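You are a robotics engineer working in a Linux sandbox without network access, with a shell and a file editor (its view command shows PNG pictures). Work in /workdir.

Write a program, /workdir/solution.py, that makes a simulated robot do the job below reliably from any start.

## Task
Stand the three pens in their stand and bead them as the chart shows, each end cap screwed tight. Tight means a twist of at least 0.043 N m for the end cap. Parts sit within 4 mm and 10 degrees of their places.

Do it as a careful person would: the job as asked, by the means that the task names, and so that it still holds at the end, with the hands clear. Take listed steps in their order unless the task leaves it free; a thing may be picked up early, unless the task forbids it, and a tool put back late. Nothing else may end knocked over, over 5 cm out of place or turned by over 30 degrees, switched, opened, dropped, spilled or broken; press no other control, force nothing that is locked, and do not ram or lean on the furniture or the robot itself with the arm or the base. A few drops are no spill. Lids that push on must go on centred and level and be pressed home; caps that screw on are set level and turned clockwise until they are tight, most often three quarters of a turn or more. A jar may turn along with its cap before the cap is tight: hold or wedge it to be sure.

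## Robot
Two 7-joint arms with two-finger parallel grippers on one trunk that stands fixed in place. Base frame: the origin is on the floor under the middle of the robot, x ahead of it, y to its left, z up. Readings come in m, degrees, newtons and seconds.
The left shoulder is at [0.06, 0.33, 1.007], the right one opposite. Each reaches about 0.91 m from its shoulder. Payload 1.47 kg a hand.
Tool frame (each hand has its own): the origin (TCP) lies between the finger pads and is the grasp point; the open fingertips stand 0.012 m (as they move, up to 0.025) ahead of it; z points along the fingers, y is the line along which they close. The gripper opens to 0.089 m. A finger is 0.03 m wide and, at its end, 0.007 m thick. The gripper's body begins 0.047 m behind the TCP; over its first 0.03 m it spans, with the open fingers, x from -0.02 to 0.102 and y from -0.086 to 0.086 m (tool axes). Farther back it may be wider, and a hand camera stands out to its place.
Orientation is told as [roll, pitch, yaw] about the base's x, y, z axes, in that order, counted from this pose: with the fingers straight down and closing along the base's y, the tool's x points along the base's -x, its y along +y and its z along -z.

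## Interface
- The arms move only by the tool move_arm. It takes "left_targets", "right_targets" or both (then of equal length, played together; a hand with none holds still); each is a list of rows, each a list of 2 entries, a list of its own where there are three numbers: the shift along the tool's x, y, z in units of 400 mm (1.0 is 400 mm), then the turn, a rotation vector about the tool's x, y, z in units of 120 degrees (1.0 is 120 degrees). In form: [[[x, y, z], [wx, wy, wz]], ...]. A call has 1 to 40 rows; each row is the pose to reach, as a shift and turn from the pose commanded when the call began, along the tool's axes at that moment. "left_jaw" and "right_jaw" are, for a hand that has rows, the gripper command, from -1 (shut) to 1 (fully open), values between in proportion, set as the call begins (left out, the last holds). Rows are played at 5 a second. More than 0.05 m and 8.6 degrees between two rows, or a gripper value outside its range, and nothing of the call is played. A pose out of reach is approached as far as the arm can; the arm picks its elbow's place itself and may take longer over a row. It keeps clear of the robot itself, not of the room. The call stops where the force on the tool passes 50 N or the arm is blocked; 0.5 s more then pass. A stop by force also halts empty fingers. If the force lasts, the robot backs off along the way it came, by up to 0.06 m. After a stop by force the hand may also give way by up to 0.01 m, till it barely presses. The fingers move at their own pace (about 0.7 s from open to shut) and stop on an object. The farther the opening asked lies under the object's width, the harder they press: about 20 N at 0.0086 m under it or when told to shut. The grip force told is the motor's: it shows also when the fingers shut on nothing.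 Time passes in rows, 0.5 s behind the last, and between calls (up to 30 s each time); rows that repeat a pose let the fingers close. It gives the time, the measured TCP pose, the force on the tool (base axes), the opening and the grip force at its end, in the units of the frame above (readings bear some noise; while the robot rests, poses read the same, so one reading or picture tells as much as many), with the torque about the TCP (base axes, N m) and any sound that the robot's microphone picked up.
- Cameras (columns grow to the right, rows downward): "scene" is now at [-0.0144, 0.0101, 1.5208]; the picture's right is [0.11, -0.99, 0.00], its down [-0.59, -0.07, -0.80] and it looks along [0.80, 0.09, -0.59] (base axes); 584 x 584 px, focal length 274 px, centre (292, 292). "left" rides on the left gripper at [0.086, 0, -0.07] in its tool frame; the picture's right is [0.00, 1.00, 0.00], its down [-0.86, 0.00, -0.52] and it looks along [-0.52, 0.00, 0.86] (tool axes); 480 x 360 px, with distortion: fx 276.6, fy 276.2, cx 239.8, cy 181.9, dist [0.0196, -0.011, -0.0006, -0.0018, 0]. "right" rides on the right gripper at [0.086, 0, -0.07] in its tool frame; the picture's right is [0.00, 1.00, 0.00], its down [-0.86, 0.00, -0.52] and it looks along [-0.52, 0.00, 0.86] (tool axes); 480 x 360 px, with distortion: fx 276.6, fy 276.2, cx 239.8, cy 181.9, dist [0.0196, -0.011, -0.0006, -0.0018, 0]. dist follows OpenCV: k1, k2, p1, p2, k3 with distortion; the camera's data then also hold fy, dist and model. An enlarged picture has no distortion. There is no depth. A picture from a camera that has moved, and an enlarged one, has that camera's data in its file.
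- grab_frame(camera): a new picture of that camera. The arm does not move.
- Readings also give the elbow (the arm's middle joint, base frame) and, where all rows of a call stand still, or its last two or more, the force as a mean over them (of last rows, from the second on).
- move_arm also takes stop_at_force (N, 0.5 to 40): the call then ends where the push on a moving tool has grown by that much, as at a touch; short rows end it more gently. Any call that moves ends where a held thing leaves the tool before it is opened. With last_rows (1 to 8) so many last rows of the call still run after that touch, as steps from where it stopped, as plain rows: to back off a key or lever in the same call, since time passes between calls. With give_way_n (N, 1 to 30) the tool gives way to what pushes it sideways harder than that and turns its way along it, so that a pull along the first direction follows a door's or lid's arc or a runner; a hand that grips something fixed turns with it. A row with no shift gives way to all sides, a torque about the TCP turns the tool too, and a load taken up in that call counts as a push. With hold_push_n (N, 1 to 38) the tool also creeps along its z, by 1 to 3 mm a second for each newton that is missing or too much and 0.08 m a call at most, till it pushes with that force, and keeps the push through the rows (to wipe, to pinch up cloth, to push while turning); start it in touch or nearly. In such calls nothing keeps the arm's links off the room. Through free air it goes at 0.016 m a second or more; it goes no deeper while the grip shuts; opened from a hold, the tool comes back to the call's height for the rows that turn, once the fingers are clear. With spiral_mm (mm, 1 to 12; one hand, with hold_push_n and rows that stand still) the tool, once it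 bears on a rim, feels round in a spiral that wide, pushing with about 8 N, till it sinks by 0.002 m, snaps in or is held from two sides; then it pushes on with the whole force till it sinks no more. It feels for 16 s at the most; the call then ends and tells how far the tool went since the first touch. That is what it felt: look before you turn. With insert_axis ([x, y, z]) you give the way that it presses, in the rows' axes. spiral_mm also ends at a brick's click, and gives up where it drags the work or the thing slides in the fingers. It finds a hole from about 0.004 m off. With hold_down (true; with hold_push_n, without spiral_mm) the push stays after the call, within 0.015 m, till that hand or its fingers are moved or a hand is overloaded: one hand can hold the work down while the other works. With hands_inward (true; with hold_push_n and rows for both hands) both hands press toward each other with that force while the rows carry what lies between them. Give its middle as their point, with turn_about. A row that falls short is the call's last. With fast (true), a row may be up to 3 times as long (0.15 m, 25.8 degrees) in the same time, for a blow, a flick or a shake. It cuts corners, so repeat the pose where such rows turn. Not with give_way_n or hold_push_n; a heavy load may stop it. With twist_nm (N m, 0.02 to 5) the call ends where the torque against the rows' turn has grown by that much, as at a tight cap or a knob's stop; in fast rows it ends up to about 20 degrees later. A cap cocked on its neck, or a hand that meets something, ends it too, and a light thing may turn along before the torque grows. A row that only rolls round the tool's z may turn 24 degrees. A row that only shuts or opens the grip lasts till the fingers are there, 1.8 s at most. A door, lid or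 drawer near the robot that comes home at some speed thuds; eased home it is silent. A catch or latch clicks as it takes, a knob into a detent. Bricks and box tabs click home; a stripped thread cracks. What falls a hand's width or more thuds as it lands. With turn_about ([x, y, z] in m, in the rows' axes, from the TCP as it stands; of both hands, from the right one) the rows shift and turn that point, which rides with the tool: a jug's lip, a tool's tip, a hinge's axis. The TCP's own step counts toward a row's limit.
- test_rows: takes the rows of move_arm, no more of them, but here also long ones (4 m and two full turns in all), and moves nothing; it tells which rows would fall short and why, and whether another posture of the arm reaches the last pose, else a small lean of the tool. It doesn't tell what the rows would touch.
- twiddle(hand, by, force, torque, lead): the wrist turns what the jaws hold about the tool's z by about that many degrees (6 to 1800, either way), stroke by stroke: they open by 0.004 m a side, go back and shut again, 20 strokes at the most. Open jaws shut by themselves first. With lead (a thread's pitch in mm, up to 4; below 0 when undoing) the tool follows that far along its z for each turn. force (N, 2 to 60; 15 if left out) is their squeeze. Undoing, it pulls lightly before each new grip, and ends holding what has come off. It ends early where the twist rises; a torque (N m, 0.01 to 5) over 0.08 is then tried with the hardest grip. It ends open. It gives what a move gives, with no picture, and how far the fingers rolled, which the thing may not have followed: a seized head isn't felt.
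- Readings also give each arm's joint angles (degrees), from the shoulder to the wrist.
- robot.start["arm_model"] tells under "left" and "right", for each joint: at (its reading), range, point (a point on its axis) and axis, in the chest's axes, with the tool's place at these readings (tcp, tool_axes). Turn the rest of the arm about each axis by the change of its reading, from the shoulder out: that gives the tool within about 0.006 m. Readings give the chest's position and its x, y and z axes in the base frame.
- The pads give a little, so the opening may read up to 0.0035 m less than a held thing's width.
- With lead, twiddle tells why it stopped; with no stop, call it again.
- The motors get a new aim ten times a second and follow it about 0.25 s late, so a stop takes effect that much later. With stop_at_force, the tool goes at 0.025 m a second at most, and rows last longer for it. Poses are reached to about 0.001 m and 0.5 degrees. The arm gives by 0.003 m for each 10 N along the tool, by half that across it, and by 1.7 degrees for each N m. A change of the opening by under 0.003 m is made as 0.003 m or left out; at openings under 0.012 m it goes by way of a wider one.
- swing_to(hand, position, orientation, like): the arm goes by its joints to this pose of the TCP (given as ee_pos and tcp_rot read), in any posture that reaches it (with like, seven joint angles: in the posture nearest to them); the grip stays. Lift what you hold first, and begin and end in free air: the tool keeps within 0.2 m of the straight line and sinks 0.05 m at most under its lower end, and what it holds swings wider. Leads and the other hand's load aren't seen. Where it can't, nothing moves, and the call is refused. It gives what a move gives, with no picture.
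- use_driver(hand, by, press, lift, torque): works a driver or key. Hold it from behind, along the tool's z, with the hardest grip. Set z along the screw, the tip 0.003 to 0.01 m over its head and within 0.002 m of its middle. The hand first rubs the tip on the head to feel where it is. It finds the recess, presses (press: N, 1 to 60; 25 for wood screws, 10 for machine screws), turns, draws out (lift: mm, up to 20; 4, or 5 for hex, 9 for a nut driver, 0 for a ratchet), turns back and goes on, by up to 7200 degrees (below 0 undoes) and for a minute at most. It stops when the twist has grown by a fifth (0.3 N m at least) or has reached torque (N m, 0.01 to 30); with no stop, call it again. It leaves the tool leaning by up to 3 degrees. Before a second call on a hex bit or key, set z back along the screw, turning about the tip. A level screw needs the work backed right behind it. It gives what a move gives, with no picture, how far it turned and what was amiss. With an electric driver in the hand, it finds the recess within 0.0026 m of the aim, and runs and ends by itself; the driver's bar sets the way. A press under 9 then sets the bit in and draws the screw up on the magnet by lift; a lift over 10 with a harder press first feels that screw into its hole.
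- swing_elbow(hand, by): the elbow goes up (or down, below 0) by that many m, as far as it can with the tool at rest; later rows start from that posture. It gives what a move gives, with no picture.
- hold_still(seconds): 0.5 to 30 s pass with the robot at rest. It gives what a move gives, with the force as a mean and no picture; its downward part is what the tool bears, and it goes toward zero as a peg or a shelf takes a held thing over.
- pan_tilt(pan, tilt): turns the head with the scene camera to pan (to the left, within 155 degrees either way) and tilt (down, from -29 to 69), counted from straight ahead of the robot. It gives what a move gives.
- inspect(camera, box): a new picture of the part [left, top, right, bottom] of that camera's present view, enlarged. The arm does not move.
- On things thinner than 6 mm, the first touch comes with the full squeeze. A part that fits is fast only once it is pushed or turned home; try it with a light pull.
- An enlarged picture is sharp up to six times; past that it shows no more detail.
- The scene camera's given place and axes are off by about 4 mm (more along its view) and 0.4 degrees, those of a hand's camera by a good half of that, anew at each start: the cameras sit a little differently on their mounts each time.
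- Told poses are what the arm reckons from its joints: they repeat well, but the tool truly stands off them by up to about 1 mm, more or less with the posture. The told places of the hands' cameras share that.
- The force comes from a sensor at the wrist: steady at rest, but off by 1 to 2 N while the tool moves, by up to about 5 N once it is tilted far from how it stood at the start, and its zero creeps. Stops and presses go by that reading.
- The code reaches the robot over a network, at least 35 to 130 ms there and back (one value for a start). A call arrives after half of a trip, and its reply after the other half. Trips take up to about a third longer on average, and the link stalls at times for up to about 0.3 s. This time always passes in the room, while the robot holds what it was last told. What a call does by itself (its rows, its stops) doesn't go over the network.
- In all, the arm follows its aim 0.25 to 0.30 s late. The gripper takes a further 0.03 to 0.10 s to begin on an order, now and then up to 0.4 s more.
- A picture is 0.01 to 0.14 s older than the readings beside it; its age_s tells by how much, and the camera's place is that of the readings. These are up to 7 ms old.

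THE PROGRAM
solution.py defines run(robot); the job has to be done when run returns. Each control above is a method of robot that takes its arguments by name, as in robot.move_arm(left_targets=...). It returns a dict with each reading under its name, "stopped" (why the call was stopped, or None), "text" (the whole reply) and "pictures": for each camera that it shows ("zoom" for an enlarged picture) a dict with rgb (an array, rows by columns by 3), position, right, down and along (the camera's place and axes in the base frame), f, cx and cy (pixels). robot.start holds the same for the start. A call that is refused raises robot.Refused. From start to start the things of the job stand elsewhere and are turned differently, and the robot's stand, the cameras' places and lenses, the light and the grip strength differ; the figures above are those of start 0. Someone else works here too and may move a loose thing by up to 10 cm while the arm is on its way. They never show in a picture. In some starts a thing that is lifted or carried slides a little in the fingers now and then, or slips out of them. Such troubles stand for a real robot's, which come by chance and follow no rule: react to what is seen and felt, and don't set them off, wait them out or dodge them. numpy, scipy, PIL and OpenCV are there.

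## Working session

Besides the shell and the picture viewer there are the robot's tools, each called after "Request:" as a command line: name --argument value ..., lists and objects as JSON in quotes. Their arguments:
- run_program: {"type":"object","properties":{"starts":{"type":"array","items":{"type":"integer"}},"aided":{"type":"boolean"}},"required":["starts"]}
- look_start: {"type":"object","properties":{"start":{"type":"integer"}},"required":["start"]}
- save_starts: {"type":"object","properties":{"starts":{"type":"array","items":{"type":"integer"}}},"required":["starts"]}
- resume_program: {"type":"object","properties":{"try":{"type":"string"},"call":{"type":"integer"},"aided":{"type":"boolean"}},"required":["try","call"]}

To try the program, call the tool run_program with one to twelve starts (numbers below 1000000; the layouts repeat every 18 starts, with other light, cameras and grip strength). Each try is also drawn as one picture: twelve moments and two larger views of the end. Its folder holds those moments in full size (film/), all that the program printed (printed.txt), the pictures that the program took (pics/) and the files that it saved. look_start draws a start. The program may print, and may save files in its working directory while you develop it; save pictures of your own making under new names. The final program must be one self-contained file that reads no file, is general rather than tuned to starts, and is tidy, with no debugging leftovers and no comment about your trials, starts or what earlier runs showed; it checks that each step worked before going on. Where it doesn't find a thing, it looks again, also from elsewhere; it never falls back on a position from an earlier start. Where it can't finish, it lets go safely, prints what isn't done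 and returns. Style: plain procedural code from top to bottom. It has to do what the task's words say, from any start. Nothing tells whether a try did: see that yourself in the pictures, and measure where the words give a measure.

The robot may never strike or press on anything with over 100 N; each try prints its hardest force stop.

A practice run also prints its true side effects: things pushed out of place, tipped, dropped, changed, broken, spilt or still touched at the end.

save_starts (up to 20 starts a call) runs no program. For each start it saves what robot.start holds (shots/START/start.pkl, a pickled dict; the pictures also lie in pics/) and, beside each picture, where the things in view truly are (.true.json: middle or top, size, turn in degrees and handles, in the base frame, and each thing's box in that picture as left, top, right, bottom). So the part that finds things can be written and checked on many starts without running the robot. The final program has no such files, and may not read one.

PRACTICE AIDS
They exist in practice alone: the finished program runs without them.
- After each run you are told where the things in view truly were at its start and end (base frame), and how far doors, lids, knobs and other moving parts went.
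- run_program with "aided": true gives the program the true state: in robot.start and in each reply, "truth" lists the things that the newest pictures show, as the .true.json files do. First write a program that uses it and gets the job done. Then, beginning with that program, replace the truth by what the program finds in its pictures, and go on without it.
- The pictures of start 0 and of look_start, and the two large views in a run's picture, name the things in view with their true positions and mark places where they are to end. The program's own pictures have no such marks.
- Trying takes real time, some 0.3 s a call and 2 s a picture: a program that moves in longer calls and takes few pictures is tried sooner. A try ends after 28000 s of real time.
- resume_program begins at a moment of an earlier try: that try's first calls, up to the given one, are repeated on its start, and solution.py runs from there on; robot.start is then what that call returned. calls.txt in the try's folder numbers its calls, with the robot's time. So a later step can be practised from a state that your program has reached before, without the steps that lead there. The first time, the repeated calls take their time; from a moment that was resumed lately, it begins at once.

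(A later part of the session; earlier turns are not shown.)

```bash
cd /workdir && cat src/p2.py
```

```text
# ---------------------------------------------------------------- moving

def tool(azimuth, tilt):
    """Fingers tilted from straight down towards azimuth, closing level, with the camera on top."""
    return turn('yz', [180 - tilt, azimuth]) @ turn('z', 180)


def radial(hand, point):
    return bearing(point - SHOULDER[hand])


def other(hand):
    return HANDS[hand == 'left']


def pose(job, hand):
    axes = turn('xyz', job.reading[hand + '_tcp_rot']) @ np.diag([-1, 1, -1])
    return np.array(job.reading[hand + '_ee_pos']) + axes @ CORNER, axes


def width(job, hand):
    return job.reading[hand + '_grip_width']


def move(job, hand, path, opening=None, step=0.04, **options):
    """Takes the hand through the poses of path; tells why it was stopped, or None."""
    poses = [job.aim[hand]]
    for point, axes in path:
        start, start_axes = poses[-1]
        spin = Rotation.from_matrix(start_axes.T @ axes).as_rotvec()
        count = int(max(np.linalg.norm(point - start) / step, np.degrees(np.linalg.norm(spin)) / 8.4)) + 1
        poses += [(start + share * (point - start), start_axes @ Rotation.from_rotvec(share * spin).as_matrix())
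                  for share in np.arange(1, count + 1) / count]
    if opening is not None:
        options[hand + '_jaw'] = float(np.clip(2 * opening / 0.089 - 1, -1, 1))
    for first in range(0, len(poses) - 1, 40):
        (start, start_axes), *rest = poses[first:first + 41]
        rows = [[((start_axes.T @ (point - axes @ CORNER - start) + CORNER) / 0.4).tolist(),
                 (Rotation.from_matrix(start_axes.T @ axes).as_rotvec(degrees=True) / 120).tolist()]
                for point, axes in rest]
        job.reading = job.robot.move_arm(**{hand + '_targets': rows}, **options)
        if job.reading['stopped']:
            job.aim[hand] = pose(job, hand)
            return job.reading['stopped']
        job.aim[hand] = rest[-1]
    return None


def glide(job, hand, path, opening=None, step=0.04):
    """A move through free air, which has to arrive."""
    stopped = move(job, hand, path + path[-1:], opening, step)
    if stopped or np.linalg.norm(pose(job, hand)[0] - path[-1][0]) > 0.004:
        job.aim[hand] = pose(job, hand)
        raise Trouble(f'the {hand} hand did not get to its place ({stopped})')


def set_fingers(job, hand, opening):
    move(job, hand, [job.aim[hand]], opening)
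    return width(job, hand)


def wrist_at(hand, point, axes):
    """Where the wrist is at a pose: up the tool's axis, and beside it towards the robot and downwards."""
    aside = heading(radial(hand, point)) + UP
    aside -= axes[:, 2] * (aside @ axes[:, 2])
    return point - axes @ (CORNER + 0.247 * UP) - 0.076 * aside / np.linalg.norm(aside)


def spare_reach(hand, point, axes):
    return ARM_SPAN - np.linalg.norm(wrist_at(hand, point, axes) - SHOULDER[hand])


def way_out(hand, point, axes, z):
    """Poses from a pose up to the height z, where the hand comes to face straight out from the shoulder.

    The wrist is kept bent while the hand turns about the upright, or else it would wind up.
    """
    azimuth, tilt = bearing(axes[:, 1]) + 90, np.degrees(np.arctan2(axes[2, 0], -axes[2, 2]))
    ahead, top = radial(hand, point), at_height(point, max(z, point[2]))
    if tilt > 30 and point[2] < 0.87 and abs(wrap(azimuth - ahead)) > 10:
        tilt = PEN_TILT
    poses = [(point + 0.3 * (top - point), axes), (top, tool(azimuth, tilt)), (top, tool(ahead, tilt)),
             (top, tool(ahead, LOOK_TILT))]
    return [(place + 1.2 * min(spare_reach(hand, place, turned) - 0.005, 0) * heading(ahead), turned)
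            for place, turned in poses]


def swing(job, hand, point, axes):
    """Goes by the joints into the posture with the elbow up, or else by rows."""
    like = [radial(hand, point) * (-1 if hand == 'left' else 1), 30, 0, 100, 0, 10, 0]
    angles = Rotation.from_matrix(axes @ np.diag([-1, 1, -1])).as_euler('xyz', degrees=True)
    try:
        job.reading = job.robot.swing_to(hand=hand, position=(point - axes @ CORNER).tolist(),
                                         orientation=angles.tolist(), like=like)
    except job.robot.Refused:
        log('swing refused')
        glide(job, hand, [(point, axes)])
    job.aim[hand] = pose(job, hand) if job.reading['stopped'] else (point, axes)
    if job.reading['stopped']:
        raise Trouble(f'the {hand} arm was stopped in a swing')


def travel(job, hand, point, axes, opening=None):
    """Goes up, across and down to a pose; near the stand, above the pens."""
    for z in (LOW_Z, HIGH_Z):
        out, back = way_out(hand, *job.aim[hand], z), way_out(hand, point, axes, z)
        line = np.linspace(out[-1][0], back[-1][0], 12)
        if job.stand and np.all((outside(job.stand, STAND_HALF, line) > 0.11) | (line[:, 2] > TIP_Z + 0.04)):
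            break
    if hand in job.held or job.aim[hand][0][2] < z - 0.01:
        if move(job, hand, out if hand in job.held else out[:2]):
            raise Trouble(f'the {hand} hand was stopped on its way up')
    swing(job, hand, *back[-1])
    glide(job, hand, back[-2::-1] + [(point, axes)], opening)


def park(job, hand):
    if np.linalg.norm(job.aim[hand][0] - PARK[hand]) > 0.001:
        travel(job, hand, PARK[hand], tool(radial(hand, PARK[hand]), LOOK_TILT))


def let_go(job, hand):
    """Opens the fingers a little and draws them back along themselves."""
    job.held.pop(hand, None)
    point, axes = job.aim[hand]
    set_fingers(job, hand, width(job, hand) + 0.012)
    glide(job, hand, [(point - 0.045 * axes[:, 2], axes)], step=0.025)


# ---------------------------------------------------------------- keeping clear

def block(low, high, spacing):
    """Points on the faces of a box."""
    sides = [np.linspace(a, b, int((b - a) / spacing) + 2) for a, b in zip(low, high)]
    points = np.stack(np.meshgrid(*sides), -1).reshape(-1, 3)
    return points[((points == low) | (points == high)).any(1)]


@lru_cache
def hand_shape(opening):
    """Points on a hand with its camera, in tool axes from the fingers' corner."""
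    finger = block((-0.015, 0, -0.044), (0.015, 0.008, 0.025), 0.003)
    finger[:, 1] = opening / 2 + finger[:, 1] * np.interp(finger[:, 2], [-0.04, 0.01], [2.5, 1])
    half = 0.055 + 0.35 * opening
    return np.vstack([finger, finger * [1, -1, 1], block((-0.022, -half, -0.08), (0.022, half, -0.044), 0.01),
                      block((-0.04, -0.055, -0.2), (0.04, 0.055, -0.08), 0.02),
                      block((0.03, -0.022, -0.11), (0.105, 0.022, -0.048), 0.015)]) - CORNER


def in_frame(thing, points):
    """Level coordinates of points along and across a thing."""
    return ((points - thing.centre) @ turn('z', thing.yaw))[..., :2]


def outside(thing, half, points):
    """How far points lie outside a thing's rectangle (below 0 within it)."""
    over = np.abs(in_frame(thing, points)) - half[:2]
    return np.linalg.norm(np.maximum(over, 0), axis=-1) + np.minimum(over.max(-1), 0)


def floor_under(job, point):
    return at_height(point, MAT_Z if outside(job.mat, MAT_HALF, point) < 0 else TABLE_Z)


def hole(stand, pen, z=STAND_Z):
    return at_height(stand.centre + (1 - pen.index) * HOLE_PITCH * heading(stand.yaw), z)


def clearance(job, points, ignore=None, parts=True):
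    """The least distance from points to the things on the table."""
    z = points[:, 2]
    gaps = [np.maximum(outside(job.stand, STAND_HALF, points), z - STAND_Z),
            np.maximum(outside(job.rack, RACK_HALF, points), z - RACK_Z - 0.01)]
    for pen in job.pens:
        if pen is not ignore and pen.standing:
            gaps.append(np.maximum(apart(points, hole(job.stand, pen)) - 0.011, z - TIP_Z - 0.012))
    for part in job.parts:
        if parts and part is not ignore:
            gaps.append(np.maximum(apart(points, part.centre) - PARTS[part.kind][0], z - MAT_Z - PARTS[part.kind][1]))
    return np.min(gaps)


def room(job, hand, point, axes, opening, ignore=None):
    """How much room a hand has at a pose, counted up to a comfortable 0.01 m; below 0 if the pose won't do."""
    wrist = wrist_at(hand, point, axes)
    if spare_reach(hand, point, axes) < 0 or wrist[1] < job.mat.centre[1] - MAT_HALF[0] - 0.12:
        return -1
    points = point + hand_shape(opening) @ axes.T
    gaps = [0.01, clearance(job, points, ignore), wrist[2] - 0.06 - MAT_Z]
    if point[2] < MAT_Z - 0.001:
        gaps.append(np.maximum(outside(job.mat, MAT_HALF, points), points[:, 2] - MAT_Z).min())
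    return min(gaps)


def best_axes(job, hand, point, tilt, opening, ignore=None):
    """The room and the orientation of the best pose at point; facing straight out from the shoulder is liked."""
    ahead = radial(hand, point)
    rated = [(room(job, hand, point, tool(ahead + off, tilt), opening, ignore), off) for off in range(-90, 91, 5)]
    gap, off = max(rated, key=lambda option: option[0] - 0.00005 * abs(option[1]))
    return gap, tool(ahead + off, tilt)


# ---------------------------------------------------------------- looking

def as_camera(picture):
    return {key: np.array(picture[key]) for key in ('rgb', 'position', 'right', 'down', 'along', 'f', 'cx', 'cy')}


def photograph(job, camera, points):
    """An enlarged picture of what lies round points, from the scene camera or a hand's."""
    if camera == 'scene':
        cam, shift = job.scene_cam, job.shift['scene']
    else:
        point, axes = pose(job, camera)
        mount = job.mount[camera]
        cam = {**mount, **{key: axes @ mount[key] for key in ('right', 'down', 'along')},
               'position': point + axes @ mount['position']}
        shift = axes @ job.shift[camera]
    size = np.array(cam['rgb'].shape[1::-1])
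    pixels = project(cam, points - shift)
    half = size * np.clip((np.ptp(pixels, axis=0) / size).max(), 1 / 6, 1) / 2
    middle = np.clip((pixels.min(0) + pixels.max(0)) / 2, half, size - half)
    reply = job.robot.inspect(camera=camera, box=[int(edge) for edge in (*(middle - half), *(middle + half))])
    cam = as_camera(reply['pictures']['zoom'])
    cam['position'] = cam['position'] + shift
    gain = job.gain[camera]
    cam['rgb'] = np.float32(np.minimum(cam['rgb'] * gain, 255 * gain.min()))
    return cam


def look(job, camera, centre, half, step):
    return top_view(photograph(job, camera, square(centre, half)), centre, half, step)


def balance(job, camera):
    """Sets a camera's colour gains so that the mat shows grey."""
    rgb = look(job, camera, job.mat.centre - [0.04, 0, 0], (0.1, 0.25), 0.003).rgb.reshape(-1, 3) + 1
    job.gain[camera] = job.gain[camera] / np.median(rgb / rgb.mean(1, keepdims=True), 0)


def calibrate(job, hand):
    """Finds where a hand's camera really sits, from how the inner edges of the open fingers show."""
    point, axes = pose(job, hand)
    corners = [point + axes @ (PAD_CORNER - CORNER + [0, side * LOOK_OPENING / 2, 0]) for side in (-1, 1)]
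    cam = photograph(job, hand, square(point, 0.036))
    slope = cv2.Sobel(cv2.GaussianBlur(np.log(cam['rgb'].mean(2) + 10), (0, 0), 1), -1, 1, 0)
    offsets = np.stack(np.meshgrid(*[np.arange(-45, 45, 0.5)] * 2), -1)
    run = np.linspace(0.004, 0.02, 30)[:, None]
    found = []
    for side, corner in zip((-1, 1), corners):
        edge = project(cam, corner + np.vstack([run * axes[:, 0], -run * axes[:, 2]]))
        score = -side * sum(sample(slope, offsets + pixel) for pixel in edge)
        found.append(project(cam, corner) + offsets.reshape(-1, 2)[score.argmax()])
    fit = least_squares(lambda mm: (project(cam, corners - axes @ mm / 1000) - found).ravel(), np.zeros(3))
    job.shifts[hand].append(job.shift[hand] + fit.x / 1000)
    job.shift[hand] = np.median(job.shifts[hand], axis=0)


def note_stand(job, found):
    """Keeps the numbering of the holes: the stand's yaw points to the first one."""
    before = job.stand.yaw if job.stand else 75
    job.stand = SimpleNamespace(centre=found.centre, yaw=before + wrap(found.yaw - before, 180))


def spot_stand(job):
    view = look(job, 'scene', at_height(job.mat.centre, STAND_Z), (0.26, 0.45), 0.003)
    found = best_fit(view, stand_shape, range(0, 180, 4), 0.35, 'brown')
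    if found.score < 0.35:
        raise Trouble('the stand is not to be seen')
    view = look(job, 'scene', found.centre, 0.15, 0.001)
    note_stand(job, best_fit(view, stand_shape, found.yaw + np.arange(-4, 4.1, 0.5), 0.01))


def measure_stand(job, hand):
    """Measures the stand with a hand's camera from where the hand is."""
    cam = photograph(job, hand, square(job.stand.centre, 0.25))
    found = best_fit(top_view(cam, job.stand.centre, 0.25, 0.002), stand_shape,
                     job.stand.yaw + np.arange(-45, 46, 3), 0.14, 'brown')
    found = best_fit(top_view(cam, found.centre, 0.14, 0.0007), stand_shape,
                     found.yaw + np.arange(-3, 3.1, 0.5), 0.01)
    log('stand', hand, found)
    if found.score < 0.38:
        raise Trouble('the hand does not see the stand')
    note_stand(job, found)


def visit_stand(job, hand, opening=None):
    """Brings a hand before the stand and measures it from there."""
    park(job, other(hand))
    azimuth = radial(hand, job.stand.centre)
    travel(job, hand, at_height(job.stand.centre, HIGH_Z) - 0.13 * heading(azimuth), tool(azimuth, LOOK_TILT), opening)
    if not job.shifts[hand]:
        balance(job, hand)
        calibrate(job, hand)
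    measure_stand(job, hand)


def spot_parts(job, view):
    """What looks like a loose bead or cap in a view of the scene camera."""
    scores = []
    for kind in PARTS:
        bodies = [part_surface(kind) @ turn('z', yaw).T for yaw in range(0, 90, 15 if 'cube' in kind else 90)]
        share = area_mean(view, tint(view.rgb, kind), 0.8 * bodies[0])
        scores.append(np.max([edge_match(view, [body]) for body in bodies], 0) * np.minimum(share + 0.3, 1))
    busy = view.edges[0] + view.edges[2]
    clutter = (9 * area_mean(view, busy, ring(0.033, 0)) - 4 * area_mean(view, busy, ring(0.022, 0))) / 5
    best = np.max(scores, 0)
    peaks = (best == cv2.dilate(best, np.ones((41, 41)))) & (best - clutter / 2 > 0.25)
    found = []
    for row, column in np.argwhere(peaks):
        near = {kind: score[max(row - 5, 0):row + 6, max(column - 5, 0):column + 6].max()
                for kind, score in zip(PARTS, scores)}
        kind = max(near, key=near.get)
        point = view.points[row, column]
        centre = onto_level(view.cam, point, floor_under(job, point)[2] + PARTS[kind][1] / 2)
        ray = np.array([onto_level(view.cam, point, z) for z in np.arange(MAT_Z, TIP_Z, 0.005)])
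        if clearance(job, ray, parts=False) > 0.004 and outside(job.rack, RACK_HALF + 0.015, centre) > 0:
            found.append(SimpleNamespace(kind=kind, centre=centre, checked=False, likeness=near,
                                         score=best[row, column] - clutter[row, column] / 2))
    return found


def note_parts(job, found):
    for part in sorted(found, key=lambda part: -part.score):
        if all(apart(part.centre, known.centre) > 0.014 for known in job.parts):
            job.parts.append(part)
    log('parts', *[f'{p.kind} {(p.centre[:2] * 1000).round()} {p.score:.2f};' for p in job.parts])


def survey(job):
    """With both hands out of the way, finds the mat, the stand and the loose parts."""
    for hand in HANDS:
        park(job, hand)
    spot_mat(job)
    spot_stand(job)
    job.parts, found = [], []
    for along in (-0.375, -0.125, 0.125, 0.375):
        centre = job.mat.centre + along * heading(job.mat.yaw) + [-0.03, 0, 0.007]
        parts = spot_parts(job, look(job, 'scene', centre, (0.2, 0.16), 0.0008))
        found += [part for part in parts if abs(part.centre[1] - centre[1]) < 0.14
                  and outside(job.mat, MAT_HALF, part.centre) < (0.12 if part.centre[0] < 0.75 else 0)]
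    note_parts(job, found)


def search(job):
    """Looks for loose parts from above with the hands' cameras, which also see behind things."""
    for hand, along in (('left', 0.36), ('left', 0.12), ('right', -0.12), ('right', -0.36)):
        park(job, other(hand))
        centre = job.mat.centre + along * heading(job.mat.yaw) + [0.1, 0, 0.007]
        travel(job, hand, at_height(centre, HIGH_Z) - [0.06, 0, 0], tool(radial(hand, centre), LOOK_TILT), 0.085)
        for ahead in (0, -0.22):
            parts = spot_parts(job, look(job, hand, centre + [ahead, 0, 0], 0.15, 0.0008))
            note_parts(job, [part for part in parts if part.centre[0] < job.mat.centre[0] + 0.17])


def spot_mat(job):
    view = look(job, 'scene', np.array([0.71, 0.0, MAT_Z]), (0.27, 0.55), 0.002)
    job.mat = best_fit(view, lambda yaw: slab_shape(MAT_HALF, yaw), np.arange(80, 100.1, 1), 0.2)
    if job.mat.score < 0.25:
        raise Trouble('the mat is not to be seen')


def lying_pen_shape(yaw):
    return pen_shape(turn('yz', [90, yaw]))


def spot_pen(job, pen):
    """Finds a lying pen with the scene camera; its place is its collar's, its yaw that of its rod."""
    view = look(job, 'scene', at_height(job.mat.centre, RACK_Z) - [0.03, 0, 0], (0.2, 0.5), 0.002)
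    found = best_fit(view, lying_pen_shape, range(0, 360, 6), 0.5, pen.colour)
    log('spot', pen.colour, found)
    if found.score < 0.25 or found.share < 0.15:
        raise Trouble(f'the {pen.colour} pen is not to be seen')
    pen.centre, pen.yaw = found.centre, found.yaw


def stack_top(parts):
    """The height of the top of the parts on a pen."""
    return COLLAR_Z + sum(PARTS[kind][1] for kind in parts) + (0.003 if 'end cap' in parts else 0)


def rod_shape(pen, lean):
    """The free end of a pen's rod, from its tip, and the top part if little of the rod shows.

    The tip is off plumb by lean.
    """
    free = TIP_Z - stack_top(pen.parts)
    bodies = [np.vstack([ring(ROD_RADIUS, -0.002), ring(ROD_RADIUS, -min(free, 0.05))])] if free > 0 else []
    if free < 0.012:
        bodies.append(part_surface(pen.parts[-1]) - (free + PARTS[pen.parts[-1]][1] / 2) * UP)
    return [body + body[:, 2:] * lean / (TIP_Z - PIVOT_Z) for body in bodies]


def peer(job, hand, pen, axes, side):
    """A picture of a standing pen from in front and from one side."""
    plumb = hole(job.stand, pen, TIP_Z)
    point = plumb + turn('z', bearing(axes[:, 2])) @ [-0.06, 0.04 * side, 0.04]
    start, start_axes = job.aim[hand]
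    glide(job, hand, [(at_height(start, max(start[2], point[2])), start_axes), (point, axes)])
    return photograph(job, hand, square(plumb - 0.01 * UP, 0.03))


def find_tip(job, hand, pen, axes):
    """Measures where the tip of a standing pen's rod is: where its lines in two pictures cross."""
    cams = [peer(job, hand, pen, axes, side) for side in (1, -1)]
    tip = plumb = hole(job.stand, pen, TIP_Z)
    for cam in cams:
        keep('tip', cam, pen=pen, plumb=plumb, hand=hand)
    lean = np.zeros(3)
    for step, reach, spread in ((0.0004, 0.015, 0.003), (0.0002, 0.003, 0.001)):
        first, second = (top_view(cam, tip, 0.024 + reach, step) for cam in cams)
        leans = [lean + spread * np.array([x, y, 0]) for x in (-1, 0, 1) for y in (-1, 0, 1)]
        found = best_fit(first, lambda lean: rod_shape(pen, lean), leans, reach, also=[second])
        tip, lean = found.centre, found.yaw
    log('tip', pen.colour, len(pen.parts), ((tip - plumb)[:2] * 1000).round(1), f'{found.score:.2f}')
    if found.score < 0.3:
        raise Trouble(f'the tip of the {pen.colour} pen is not where it was')
    return tip


def shows_on_top(job, hand, pen, axes, parts):
    """Whether the last of parts is to be seen on a pen, at the height that they give it."""
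    kind = parts[-1]
    middle = hole(job.stand, pen, stack_top(parts) - PARTS[kind][1] / 2)
    view = top_view(peer(job, hand, pen, axes, 0), middle, 0.026, 0.0003)
    keep('stack', view, pen=pen, parts=parts, hand=hand)
    surface = part_surface(kind)
    found = best_fit(view, lambda yaw: [surface @ turn('z', yaw).T], range(0, 90, 5 if 'cube' in kind else 90),
                     0.008, kind)
    log('top', kind, found)
    return found.score > 0.42
```

```bash
cd /workdir && cat src/p3.py | head -420
```

```text
# ---------------------------------------------------------------- picking up and putting down

def pick(job, hand, name, size, point, axes):
    """Takes a thing of a width from the pose above, with the fingers' corner at point, and lifts it."""
    stopped = move(job, hand, [(point, axes)], stop_at_force=6)
    grip = set_fingers(job, hand, 0)
    log('pick', name, f'{grip:.4f}', stopped, ((pose(job, hand)[0] - point) * 1000).round(1))
    if not size - 0.004 < grip < size + 0.002:
        raise Trouble(f'the fingers missed the {name}')
    job.held[hand] = SimpleNamespace(point=point, axes=axes)
    glide(job, hand, [(point + 0.03 * UP, axes)], step=0.015)


def put_down(job, hand, point, axes):
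    travel(job, hand, point + 0.012 * UP, axes)
    move(job, hand, [(point, axes)], step=0.003, stop_at_force=3)
    let_go(job, hand)


# ---------------------------------------------------------------- pens

PEN_GRIP = np.array([0.015, 0.0, -0.004])  # where a pen lies between the fingers, from their corner
GRIP_TO_COLLAR = 0.034


def take_pen(job, hand, pen):
    """Picks a lying pen up by its barrel."""
    park(job, other(hand))
    azimuth = radial(hand, pen.centre)
    travel(job, hand, pen.centre + 0.07 * UP - 0.04 * heading(azimuth), tool(azimuth, LOOK_TILT), LOOK_OPENING)
    found = best_fit(look(job, hand, pen.centre, 0.11, 0.0005), lying_pen_shape,
                     pen.yaw + np.arange(-8, 8.1, 1), 0.02, pen.colour)
    log('pen', pen.colour, found)
    if found.score < 0.25 or found.share < 0.15:
        raise Trouble(f'the {pen.colour} pen is not where it was')
    rod = heading(found.yaw)
    roll = 12 * np.sign(np.cross(UP, rod) @ heading(azimuth))
    axes = Rotation.from_rotvec(roll * rod, degrees=True).as_matrix() @ tool(found.yaw, PEN_TILT - 90)
    point = found.centre - GRIP_TO_COLLAR * rod - axes @ PEN_GRIP
    glide(job, hand, [(point + 0.06 * UP - 0.02 * heading(azimuth), axes), (point + 0.02 * UP, axes)], 0.022)
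    pick(job, hand, f'{pen.colour} pen', 2 * BARREL_RADIUS, point, axes)
    back = -0.06 * heading(azimuth)
    glide(job, hand, [(point + back + 0.1 * UP, axes),
                      (at_height(point + back, HIGH_Z), tool(azimuth, LOOK_TILT))])


def stand_pen(job, pen):
    hand = min(HANDS, key=lambda hand: apart(pen.centre, SHOULDER[hand]))
    take_pen(job, hand, pen)
    visit_stand(job, hand)
    gap, axes = best_axes(job, hand, hole(job.stand, pen, HOLD_Z), PEN_TILT, PEN_OPENING)
    if gap < 0.002:
        raise Trouble(f'the hole for the {pen.colour} pen is out of reach')
    home = at_height(hole(job.stand, pen) - axes @ PEN_GRIP, STAND_Z)
    above = (home + 0.038 * UP, axes)
    glide(job, hand, way_out(hand, *above, HIGH_Z)[::-1] + [above])
    keep('held pen', photograph(job, hand, square(job.aim[hand][0], 0.03)), pen=pen, hand=hand)
    if not move(job, hand, [(home + 0.003 * UP, axes)], stop_at_force=6):
        move(job, hand, [(home - 0.006 * UP, axes)], step=0.0015, stop_at_force=4)
    point = pose(job, hand)[0]
    log('insert', f'{gap:.3f} {point[2] - STAND_Z:.4f}', job.reading[hand + '_contact_force'])
    if not -0.004 < point[2] - STAND_Z < 0.016:
        raise Trouble(f'the {pen.colour} pen did not go into its hole')
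    glide(job, hand, [(point + 0.002 * UP, axes)])
    pen.standing = True
    let_go(job, hand)


def hold_pen(job, hand, pen):
    """Grips a standing pen by its barrel, just above the stand; gives the hand's orientation."""
    visit_stand(job, hand)
    gap, axes = best_axes(job, hand, hole(job.stand, pen, HOLD_Z), PEN_TILT, PEN_OPENING, pen)
    if gap < 0.002:
        raise Trouble(f'the {hand} hand has no room to hold the {pen.colour} pen')
    point = hole(job.stand, pen, HOLD_Z) + 0.004 * heading(bearing(axes[:, 2]))
    travel(job, hand, point - 0.045 * axes[:, 2], axes, PEN_OPENING)
    stopped = move(job, hand, [(point, axes)], stop_at_force=6)
    grip = set_fingers(job, hand, 0)
    log('hold', hand, f'{gap:.4f} {grip:.4f}', round(bearing(axes[:, 2])), stopped)
    if stopped or not 0.007 < grip < 0.013:
        raise Trouble(f'the {hand} hand did not get hold of the {pen.colour} pen')
    return axes


# ---------------------------------------------------------------- loose parts

def family(kind):
    return HUES.get(kind.split()[0])


def fit_part(view, kind, reach):
    """Fits a part's outline, upright or lying; tilt and yaw tell the way of its axis."""
    lying = range(0, 360 if kind == 'end cap' else 180, 10)
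    choices = [(0, yaw) for yaw in range(0, 90, 3)] if 'cube' in kind else [(0, 0)] + [(90, yaw) for yaw in lying]
    surface = part_surface(kind)
    found = best_fit(view, lambda angles: [surface @ turn('yz', angles).T], choices, reach, kind)
    found.kind, (found.tilt, found.yaw) = kind, found.yaw
    return found


def find_bore(view, found):
    """Sets the tilt and yaw of a round bead or a cube by where its dark bore shows; if it doesn't, it lies."""
    half = PARTS[found.kind][1] / 2
    rings = np.array([ring(0.0017, half - 0.0008), ring(0.0045, half - 0.0008)])
    light = view.cam['rgb'].max(2)
    darkness = {}
    for angles in [(0, found.yaw)] + [(tilt, yaw) for tilt in range(20, 71, 5) for yaw in range(0, 360, 8)]:
        bore, around = sample(light, project(view.cam, found.centre + rings @ turn('yz', angles).T))
        darkness[angles] = bore.mean() / np.percentile(around, 25)
        if 'cube' in found.kind:
            break
    angles = min(darkness, key=darkness.get)
    log('bore', f'{darkness[angles]:.2f}', angles)
    found.tilt, found.yaw = angles if darkness[angles] < 0.85 else (90, found.yaw + 90 * np.random.randint(2) * ('cube' in found.kind))


def measure_rim(job, hand, place):
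    """Corrects the mat's place by how its rim runs near a place."""
    view = look(job, hand, at_height(place, MAT_Z), 0.045, 0.0007)
    inner = slab_shape(MAT_HALF - 0.004, job.mat.yaw)[:1]
    shape = [body + job.mat.centre - view.centre for body in slab_shape(MAT_HALF, job.mat.yaw) + inner]
    shift = best_fit(view, lambda _: shape, [0], 0.008).centre - view.centre
    keep('rim', view, hand=hand, mat=job.mat, shift=shift)
    log('rim', (shift * 1000).round(1))
    job.mat.centre = job.mat.centre + shift


def examine(job, hand, part):
    """Looks at a loose part from straight above: what it is, where, and how it lies. Tells if it is there."""
    park(job, other(hand))
    job.parts = [known for known in job.parts if known is not part]
    for height in (0.05, 0.1, 0.2):
        point = floor_under(job, part.centre) + height * UP
        gap, axes = best_axes(job, hand, point, LOOK_TILT, LOOK_OPENING)
        if gap > 0.005:
            break
    else:
        return False
    travel(job, hand, point, axes, LOOK_OPENING)
    if len(job.shifts[hand]) < 3:
        calibrate(job, hand)
    if abs(outside(job.mat, MAT_HALF, part.centre) - 0.01) < 0.025:
        measure_rim(job, hand, part.centre)
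    view = look(job, hand, floor_under(job, part.centre) + PARTS[part.kind][1] / 2 * UP, 0.034, 0.00025)
    keep('examine', view, hand=hand, kind=part.kind)
    found = max((fit_part(view, kind, 0.018) for kind in PARTS if family(kind) == family(part.kind)),
                key=lambda found: found.score)
    log('examine', hand, part.kind, found, ((found.centre - part.centre)[:2] * 1000).round(1))
    if found.score < 0.45:
        return False
    if 'round' in found.kind or 'cube' in found.kind:
        find_bore(view, found)
    radius, height = PARTS[found.kind][:2]
    middle = floor_under(job, found.centre)[2] + (radius if found.tilt else height / 2)
    part.centre = onto_level(view.cam, found.centre, middle)
    part.kind, part.tilt, part.yaw, part.checked = found.kind, found.tilt, found.yaw, True
    job.parts.append(part)
    return True


def opening_for(kind):
    return 2 * PARTS[kind][0] + 0.01


def grasps(job, hand, part, tilts):
    """The workable ways to grip a part, each with its margin: the lesser of the room and the hold."""
    if 'cube' in part.kind or part.tilt and 'round' not in part.kind:
        azimuths = part.yaw + np.arange(0, 360, 90 if 'cube' in part.kind else 180)
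    else:
        azimuths = range(0, 360, 10)
    found = []
    for azimuth, tilt, setback in product(azimuths, tilts, (0, 0.0015, 0.003, 0.005, 0.008)):
        axes, off = tool(azimuth, tilt), abs(wrap(azimuth - radial(hand, part.centre)))
        point = floor_under(job, part.centre) - setback * heading(azimuth) + 0.03 * max(-axes[2, 0], 0) * UP
        grip = axes.T @ (part.centre - point)
        hold = min(grip[0], -grip[2], 0.0025)
        if hold > 0.001 and off < (165 if tilt < 30 else 95):
            gap = room(job, hand, point, axes, opening_for(part.kind), part)
            if gap > 0.0005:
                merit = min(gap, hold) + 0.1 * gap - 0.000005 * off - 0.01 * setback
                found.append(SimpleNamespace(point=point, axes=axes, tilt=tilt, grip=grip, merit=merit))
    return found


def grasp_part(job, hand, part, grasp):
    above = grasp.point + 0.015 * UP
    if np.trace(grasp.axes.T @ job.aim[hand][1]) > 2.4:
        glide(job, hand, [(at_height(above, job.aim[hand][0][2]), grasp.axes), (above, grasp.axes)],
              opening_for(part.kind))
    else:
        travel(job, hand, above, grasp.axes, opening_for(part.kind))
    job.parts = [known for known in job.parts if known is not part]
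    pick(job, hand, part.kind, 2 * PARTS[part.kind][0], grasp.point, grasp.axes)
    job.held[hand].grip = grasp.grip


def relay(job, hand, part):
    """Moves a part to a free spot on the mat that both hands reach, and turns it upright as far as it can."""
    way = turn('yz', [part.tilt, part.yaw]) @ UP
    options = []
    for grasp, tilt in product(grasps(job, hand, part, (-15, 0, 10, 45, 60)), range(-15, 61, 5)):
        upward = (tool(0, tilt) @ grasp.axes.T @ way)[2]
        askew = np.degrees(np.arccos(np.clip(upward if part.kind == 'end cap' else abs(upward), -1, 1)))
        options.append((grasp.merit - 0.00004 * askew, grasp, tilt, askew))
    if not options:
        raise Trouble(f'the {hand} hand has no room to take the {part.kind}')
    _, grasp, tilt, askew = max(options, key=lambda option: option[0])
    spots = []
    for x, y in product((-0.11, -0.08, -0.05), np.arange(-0.24, 0.25, 0.02)):
        spot = np.array([job.mat.centre[0] + x, y, MAT_Z])
        axes = tool(radial(hand, spot), tilt)
        height = max(PARTS[part.kind][1] / 2 - (axes @ grasp.grip)[2], -0.03 * axes[2, 0], 0)
        point = at_height(spot - axes @ grasp.grip, MAT_Z + height)
        if spare_reach(hand, point, axes) > 0.015 and room(job, hand, point, axes, 0.035, part) > 0.005:
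            spots.append((min(clearance(job, spot[None], part), 0.05) - 0.03 * apart(spot, part.centre), spot, point, axes))
    if not spots:
        raise Trouble(f'there is no free spot for the {part.kind}')
    _, spot, point, axes = max(spots, key=lambda option: option[0])
    log('relay', f'{grasp.merit:.4f}', round(bearing(grasp.axes[:, 0] - grasp.axes[:, 2] * 0)), grasp.tilt, tilt, round(askew), (grasp.grip * 1000).round(1), spot.round(3))
    grasp_part(job, hand, part, grasp)
    put_down(job, hand, point, axes)
    part.centre = spot + PARTS[part.kind][1] / 2 * UP
    job.parts.append(part)


def likeliest(job, kind):
    """The loose part that is most likely to be of a kind, or None."""
    options = [part for part in job.parts if part.kind == kind or family(part.kind) == family(kind) and not part.checked]
    return max(options, default=None, key=lambda part: part.checked + part.score
               + 3 * (part.likeness[kind] - max(part.likeness.values())))


def take_part(job, kind, tilt, hands):
    """Picks up an upright part of a kind with one of hands; gives that hand."""
    searched = False
    for _ in range(20):
        part = likeliest(job, kind)
        if part is None and not searched:
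            search(job)
            searched = True
            continue
        if part is None:
            break
        hand = max(HANDS, key=lambda hand: 0.02 * (hand in hands) - 0.01 * apart(part.centre, SHOULDER[hand])
                   + best_axes(job, hand, at_height(part.centre, MAT_Z), tilt, opening_for(kind), part)[0])
        if examine(job, hand, part) and part.kind == kind:
            direct = grasps(job, hand, part, [tilt]) if hand in hands and not part.tilt else []
            if direct:
                grasp = max(direct, key=lambda grasp: grasp.merit)
                log('grasp', f'{grasp.merit:.4f}', round(bearing(grasp.axes[:, 2]) - radial(hand, grasp.point)), (grasp.grip * 1000).round(1))
                grasp_part(job, hand, part, grasp)
                return hand
            relay(job, hand, part)
    raise Trouble(f'no {kind} could be taken')


# ---------------------------------------------------------------- threading and capping

def held_foot(job, hand, kind):
    """Measures where the foot of the held part is, from the fingers' corner, in tool axes."""
    point, axes = pose(job, hand)
    height = PARTS[kind][1]
    view = look(job, hand, point + axes @ job.held[hand].grip, 0.018, 0.00015)
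    keep('held', view, hand=hand, kind=kind)
    body = part_surface(kind) @ turn('z', bearing(axes[:, 2])).T
    bore = [] if kind == 'end cap' else [ring(0.0022, height / 2 - 0.0008), ring(0.003, height / 2)]
    found = best_fit(view, lambda _: [body] + bore, [0], 0.006)
    log('held', f'{found.score:.2f}', ((found.centre - view.centre) @ turn('z', bearing(axes[:, 2])) * 1000).round(1)[:2])
    return axes.T @ (found.centre - height / 2 * UP - point)


def lower_onto_rod(job, hand, pen, kind, axes, depth, enough):
    """Lowers the held part over a rod's tip, by depth at the most and at least by enough; gives the tip."""
    for attempt in range(6):
        tip = find_tip(job, hand, pen, axes)
        aim = tip - axes @ held_foot(job, hand, kind) + (attempt > 1) * 0.001 * heading(90 * attempt)
        glide(job, hand, [(aim + 0.03 * UP, axes), (aim + 0.03 * UP, axes), (aim + 0.004 * UP, axes)], step=0.02)
        lag = at_height(aim - pose(job, hand)[0], 0)
        down = (hole(job.stand, pen, PIVOT_Z) - tip) / (TIP_Z - PIVOT_Z)
        path = [(aim + lag + way * down, axes) for way in (-0.003, depth)]
        stopped = move(job, hand, path, step=0.0012 if kind == 'end cap' else 0.004, stop_at_force=4)
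        sunk = aim[2] - pose(job, hand)[0][2]
        log('lower', kind, f'{depth:.4f} {sunk:.4f}', (lag[:2] * 1000).round(1), bool(stopped), job.reading[hand + '_contact_force'])
        if width(job, hand) < PARTS[kind][0]:
            break
        if sunk > enough:
            return tip
    raise Trouble(f'the {kind} did not go onto the {pen.colour} pen')


def thread(job, pen, kind):
    hand = take_part(job, kind, BEAD_TILT, HANDS)
    visit_stand(job, hand)
    plumb = hole(job.stand, pen, TIP_Z)
    gap, axes = best_axes(job, hand, plumb - 0.02 * UP, BEAD_TILT, opening_for(kind), pen)
    depth = max(depth for depth in np.linspace(0.01, TIP_Z - stack_top(pen.parts) - 0.002, 12)
                if depth == 0.01 or room(job, hand, plumb - depth * UP, axes, opening_for(kind), pen) > 0.004)
    lower_onto_rod(job, hand, pen, kind, axes, depth, 0.006)
    let_go(job, hand)
    if not shows_on_top(job, hand, pen, axes, pen.parts + [kind]):
        raise Trouble(f'the {kind} is not on the {pen.colour} pen')
    pen.parts.append(kind)


def stroke_range(job, hand, pen, holder_axes):
    """The azimuths that a hand can take round a pen's cap beside the hand that holds the pen."""
    top = hole(job.stand, pen, TIP_Z)
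    side = 1 if hand == 'right' else -1
    azimuths = radial(hand, top) + np.arange(-40, 41, 2.5)
    return [azimuth for azimuth in azimuths if spare_reach(hand, top, tool(azimuth, CAP_TILT)) > 0.008
            and side * (azimuth - bearing(holder_axes[:, 2])) > 20]


def twist(job, hand, centre):
    """The torque on a hand about the upright through centre, counter-clockwise."""
    lever = np.array(job.reading[hand + '_ee_pos']) - centre
    return job.reading[hand + '_moment'][2] + np.cross(lever, job.reading[hand + '_contact_force'])[2]


def screw(job, hand, pen, centre, azimuths):
    """Turns a cap clockwise stroke by stroke till it is tight."""
    start, end = (centre, tool(max(azimuths), CAP_TILT)), (centre, tool(min(azimuths), CAP_TILT))
    for stroke in range(int(2000 / np.ptp(azimuths))):
        glide(job, hand, [job.aim[hand], start], opening_for('end cap'))
        idle = twist(job, hand, centre)
        glide(job, hand, [start, end], 0)
        torque = twist(job, hand, centre) - idle
        log('stroke', stroke, round(stroke * np.ptp(azimuths)), f'{idle:.4f} {torque:.4f} {width(job, hand):.4f}', job.reading[hand + '_contact_force'], job.reading[hand + '_moment'], job.reading[other(hand) + '_contact_force'], job.reading[other(hand) + '_moment'], f'{twist(job, other(hand), centre):.4f}')
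        if not 0.009 < width(job, hand) < 0.015:
            pen.parts.pop()
            raise Trouble(f'the end cap came off the {pen.colour} pen')
        if torque > 1.3 * TIGHT:
            return
    raise Trouble(f'the end cap of the {pen.colour} pen does not get tight')


def cap_pen(job, pen):
    hand = max(HANDS, key=lambda hand: capping_reach(job.stand, pen, hand))
    if 'end cap' not in pen.parts:
        take_part(job, 'end cap', CAP_TILT, [hand])
    azimuths = stroke_range(job, hand, pen, hold_pen(job, other(hand), pen))
    axes = tool(max(azimuths) if hand == 'right' else min(azimuths), CAP_TILT)
    log('cap', hand, min(azimuths), max(azimuths))
    travel(job, hand, hole(job.stand, pen, HIGH_Z + 0.02) - 0.06 * heading(bearing(axes[:, 2])), axes)
    if 'end cap' in pen.parts:
        tip = find_tip(job, hand, pen, axes)
        glide(job, hand, [(tip + 0.03 * UP, axes), (tip - CAP_SINK * UP, axes)], opening_for('end cap'), step=0.01)
    else:
        tip = lower_onto_rod(job, hand, pen, 'end cap', axes, CAP_SINK + 0.003, CAP_SINK - 0.0015)
        pen.parts.append('end cap')
        del job.held[hand]
    screw(job, hand, pen, tip - (CAP_SINK + 0.001) * UP, azimuths)
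    pen.tight = True
    set_fingers(job, hand, opening_for('end cap'))
    glide(job, hand, [(tip + 0.04 * UP, job.aim[hand][1]), (tip + 0.04 * UP, axes)])
    pen.tight = shows_on_top(job, hand, pen, axes, pen.parts)
    park(job, hand)
    let_go(job, other(hand))
    if not pen.tight:
        raise Trouble(f'the end cap does not sit on the {pen.colour} pen')


# ---------------------------------------------------------------- shifting the stand

def capping_reach(stand, pen, hand):
    """The reach that the arms have to spare when hand caps a pen and the other one holds it."""
    holder, top = other(hand), hole(stand, pen, TIP_Z)
    across = wrap(stand.yaw + 90 - radial(holder, top), 180)
    azimuth = radial(holder, top) + across - np.clip(across, -33, 33)
    return min(spare_reach(holder, at_height(top, HOLD_Z), tool(azimuth, PEN_TILT)),
               spare_reach(holder, top, tool(radial(holder, top), BEAD_TILT)),
               spare_reach(hand, top, tool(radial(hand, top) + 25, CAP_TILT)))


def out_of_reach(job, stand):
    """By how much the arms would fall short of the pens in a stand."""
    return sum(max(0.008 - max(capping_reach(stand, pen, hand) for hand in HANDS), 0) for pen in job.pens)


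def out_of_place(job, stand):
    """By how much a stand would be too far from where it was found."""
    return max(apart(stand.centre, job.home.centre) - 0.025, 0) + 0.002 * max(abs(stand.yaw - job.home.yaw) - 15, 0)


def dragged(stand, pen, shift):
    """Where the stand goes when it is dragged by a pen."""
    arm = hole(stand, pen) - stand.centre
    spin = np.degrees(np.cross(arm, shift)[2] / (arm @ arm + 0.11 ** 2))
    return SimpleNamespace(centre=stand.centre + arm + shift - turn('z', spin) @ arm, yaw=stand.yaw + spin)


def crowding(job, stand):
    """How far a stand would run into the things round it or off the mat."""
    corners = stand.centre + square(0, STAND_HALF) @ turn('z', stand.yaw).T
    things = np.array([part.centre for part in job.parts] + [job.rack.centre])
    margins = np.r_[[0.02] * len(job.parts), 0.09]
    return np.maximum(margins - outside(stand, STAND_HALF, things), 0).sum() + \
        np.maximum(outside(job.mat, MAT_HALF, corners), 0).sum()


def shift_stand(job, fault):
    """Drags the stand by its pens, a little at a time, as long as that lessens a fault of its place."""
    for _ in range(8):
        if not fault(job, job.stand):
            return
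        options = [(fault(job, job.stand) + 0.3 * crowding(job, job.stand) - 0.002, None, None, None)]
        for pen, hand in product([pen for pen in job.pens if pen.standing], HANDS):
            point = hole(job.stand, pen, HOLD_Z)
            gap, axes = best_axes(job, hand, point, PEN_TILT, PEN_OPENING, pen)
            for length, azimuth in product((0.015, 0.03, 0.045, 0.06), range(0, 360, 20)):
                shift = length * heading(azimuth)
                if gap > 0.003 and spare_reach(hand, point + shift, axes) > 0.005:
                    after = dragged(job.stand, pen, shift)
                    cost = fault(job, after) + 0.3 * crowding(job, after) + 0.02 * length
                    options.append((cost + 0.01 * apart(point, SHOULDER[hand]) - 0.008, pen, hand, shift))
        _, pen, hand, shift = min(options, key=lambda option: option[0])
        if pen is None:
            return
```

```bash
cd /workdir && cat src/p3.py | tail -n +421; cat src/dbg.py
```

```text
        log('drag', f'{fault(job, job.stand):.4f}', pen.colour, hand, shift.round(3))
        axes = hold_pen(job, hand, pen)
        move(job, hand, [(job.aim[hand][0] + 1.1 * shift, axes)], stop_at_force=15)
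        job.stand = dragged(job.stand, pen, shift)
        let_go(job, hand)
        visit_stand(job, hand)


# ---------------------------------------------------------------- the job

def begin(robot):
    job = SimpleNamespace(robot=robot, reading=robot.start, aim={}, mount={}, held={}, stand=None, home=None,
                          shift={camera: np.zeros(3) for camera in HANDS + ('scene',)},
                          gain={camera: np.ones(3) for camera in HANDS + ('scene',)},
                          shifts={hand: [] for hand in HANDS})
    job.pens = [SimpleNamespace(colour=colour, index=index, standing=False, parts=[], tight=False)
                for index, colour in enumerate(CHART)]
    for hand in HANDS:
        point, axes = job.aim[hand] = pose(job, hand)
        cam = as_camera(robot.start['pictures'][hand])
        job.mount[hand] = {**cam, **{key: axes.T @ cam[key] for key in ('right', 'down', 'along')},
                           'position': axes.T @ (cam['position'] - point)}
    return job


def take_stock(job):
    for hand in HANDS:
        park(job, hand)
    job.reading = job.robot.pan_tilt(pan=0, tilt=46)
    job.scene_cam = as_camera(job.robot.grab_frame(camera='scene')['pictures']['scene'])
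    spot_mat(job)
    balance(job, 'scene')
    spot_stand(job)
    for hand in HANDS[::-1]:
        visit_stand(job, hand, LOOK_OPENING)
    measured = job.stand
    park(job, hand)
    spot_stand(job)
    job.shift['scene'] = measured.centre - job.stand.centre
    log('shifts', *[(s * 1000).round(1) for s in job.shift.values()])
    for pen in job.pens:
        spot_pen(job, pen)
    yaw = job.pens[0].yaw
    job.rack = SimpleNamespace(centre=np.mean([pen.centre for pen in job.pens], 0) - 0.034 * heading(yaw), yaw=yaw)
    survey(job)
    job.home = job.stand


def clear_hands(job):
    """Puts back what the hands carry, lets go of all else and parks them."""
    for hand in sorted(HANDS, key=lambda hand: -job.aim[hand][0][2]):
        if hand in job.held and width(job, hand) > 0.005:
            put_down(job, hand, job.held[hand].point, job.held[hand].axes)
        elif job.aim[hand][0][2] < TIP_Z + 0.02:
            let_go(job, hand)
        job.held.pop(hand, None)
        park(job, hand)


def next_pen(job):
    """Of the lying pens whose holes are within reach, the one for the farthest hole."""
    def rank(pen):
        hand = min(HANDS, key=lambda hand: apart(pen.centre, SHOULDER[hand]))
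        point = hole(job.stand, pen, HOLD_Z)
        distance = apart(point, SHOULDER[hand])
        return distance if best_axes(job, hand, point, PEN_TILT, PEN_OPENING)[0] > 0.003 else -distance
    return max((pen for pen in job.pens if not pen.standing), key=rank)


def work(job):
    """Does whatever is left of the job."""
    while not all(pen.standing for pen in job.pens):
        shift_stand(job, out_of_reach)
        stand_pen(job, next_pen(job))
    for pen in job.pens:
        shift_stand(job, out_of_reach)
        for kind in CHART[pen.colour][len(pen.parts):]:
            thread(job, pen, kind)
        if not pen.tight:
            cap_pen(job, pen)
    shift_stand(job, out_of_place)
    clear_hands(job)


def main(job):
    for attempt in range(4):
        try:
            if attempt:
                clear_hands(job)
            if job.home is None:
                take_stock(job)
            elif attempt:
                survey(job)
                for pen in job.pens:
                    if not pen.standing:
                        spot_pen(job, pen)
            return work(job)
        except (Trouble, job.robot.Refused) as trouble:
            print(f"{job.reading['clock']:.0f} s:", trouble)
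            log('TROUBLE', trouble)


import pickle, copy, traceback
RESUME = TEST = None
DBG = SimpleNamespace(job=None, kept=[], truth=None, lines=[])
def log(*a):
    def f(x):
        if isinstance(x, SimpleNamespace) and hasattr(x, 'score'):
            return f"[{getattr(x,'kind','')} {(x.centre[:2]*1000).round(1)} y{x.yaw:.1f} t{getattr(x,'tilt',0)} s{x.score:.2f} c{x.share:.2f}]"
        return str(x)[:70] if isinstance(x, str) else str(x)
    DBG.lines.append(f"{DBG.job.reading['clock']:.0f} #{DBG.n} " + ' '.join(f(x) for x in a))
def keep(tag, view, **k):
    cam = view.cam if isinstance(view, SimpleNamespace) else view
    cam = dict(cam); cam['rgb'] = cv2.imencode('.jpg', np.uint8(cam['rgb']), [1, 97])[1]
    DBG.kept.append(dict(tag=tag, cam=cam, centre=getattr(view, 'centre', None), truth=DBG.truth, n=DBG.n, pose=pose(DBG.job, k['hand']) if 'hand' in k else None, **copy.deepcopy(k)))
class Spy:
    def __init__(s, r): s.r = r; s.start = r.start; s.Refused = r.Refused; DBG.n = 0
    def __getattr__(s, name):
        def call(**k):
            if name in ('move_arm', 'swing_to') and 'job' in vars(DBG) and DBG.job:
                small = lambda c: {**c, 'rgb': np.zeros(c['rgb'].shape[:2] + (0,))}
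                st = {a: b for a, b in vars(DBG.job).items() if a not in ('robot', 'reading')}
                st['mount'] = {h: small(c) for h, c in st['mount'].items()}
                if 'scene_cam' in st: st['scene_cam'] = small(st['scene_cam'])
                DBG.states[DBG.n] = pickle.dumps(st)
            r = getattr(s.r, name)(**k); DBG.n += 1
            if 'pictures' in r and r['pictures']: DBG.truth = r.get('truth')
            if r.get('stopped'): DBG.lines.append(f"   #{DBG.n} stopped: {r['stopped'][:150]}")
            for h in HANDS:
                if h + '_targets' in k or k.get('hand') == h:
                    if h == 'right' and DBG.n > 6: DBG.elbow = min(DBG.elbow, r['right_elbow'][1])
                    DBG.moves.append(f"#{DBG.n} {r['clock']:.0f} {name[:5]} {h} {np.round(r[h+'_ee_pos'],3)} q{np.round(r[h+'_joint angles']).astype(int)} e{np.round(r[h+'_elbow'],2)} F{r[h+'_contact_force']} w{r[h+'_grip_width']}")
            if 'sound' in r['text'].lower() or 'heard' in r['text'].lower(): DBG.lines.append(f"   #{DBG.n} sound: " + str({a: b for a, b in r.items() if 'sound' in a or 'heard' in a})[:150])
            return r
        return call
def run(robot):
    DBG.states = {}; DBG.elbow = 0; DBG.moves = []
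    if RESUME:
        DBG.job = job = SimpleNamespace(robot=Spy(robot), reading=robot.start, **pickle.loads(RESUME[1])); DBG.n = RESUME[0]
        if 'left_ee_pos' not in job.reading: job.reading = job.robot.hold_still(seconds=0.5)
    else:
        DBG.job = job = begin(Spy(robot))
    try:
        (TEST or main)(job)
    except Exception:
        print(''.join(traceback.format_exc().splitlines(True)[-1:]), [f.lineno for f in traceback.extract_tb(__import__('sys').exc_info()[2])]); print('\n'.join(DBG.lines[-3:]))
    print("done", DBG.elbow, [(len(p.parts), p.tight) for p in job.pens])
    open('log.txt', 'w').write('\n'.join(DBG.lines) + '\n')
    open('moves.txt', 'w').write('\n'.join(DBG.moves) + '\n')
    pickle.dump(DBG.kept, open('kept.pkl', 'wb')); pickle.dump(DBG.states, open('states.pkl', 'wb'))
```

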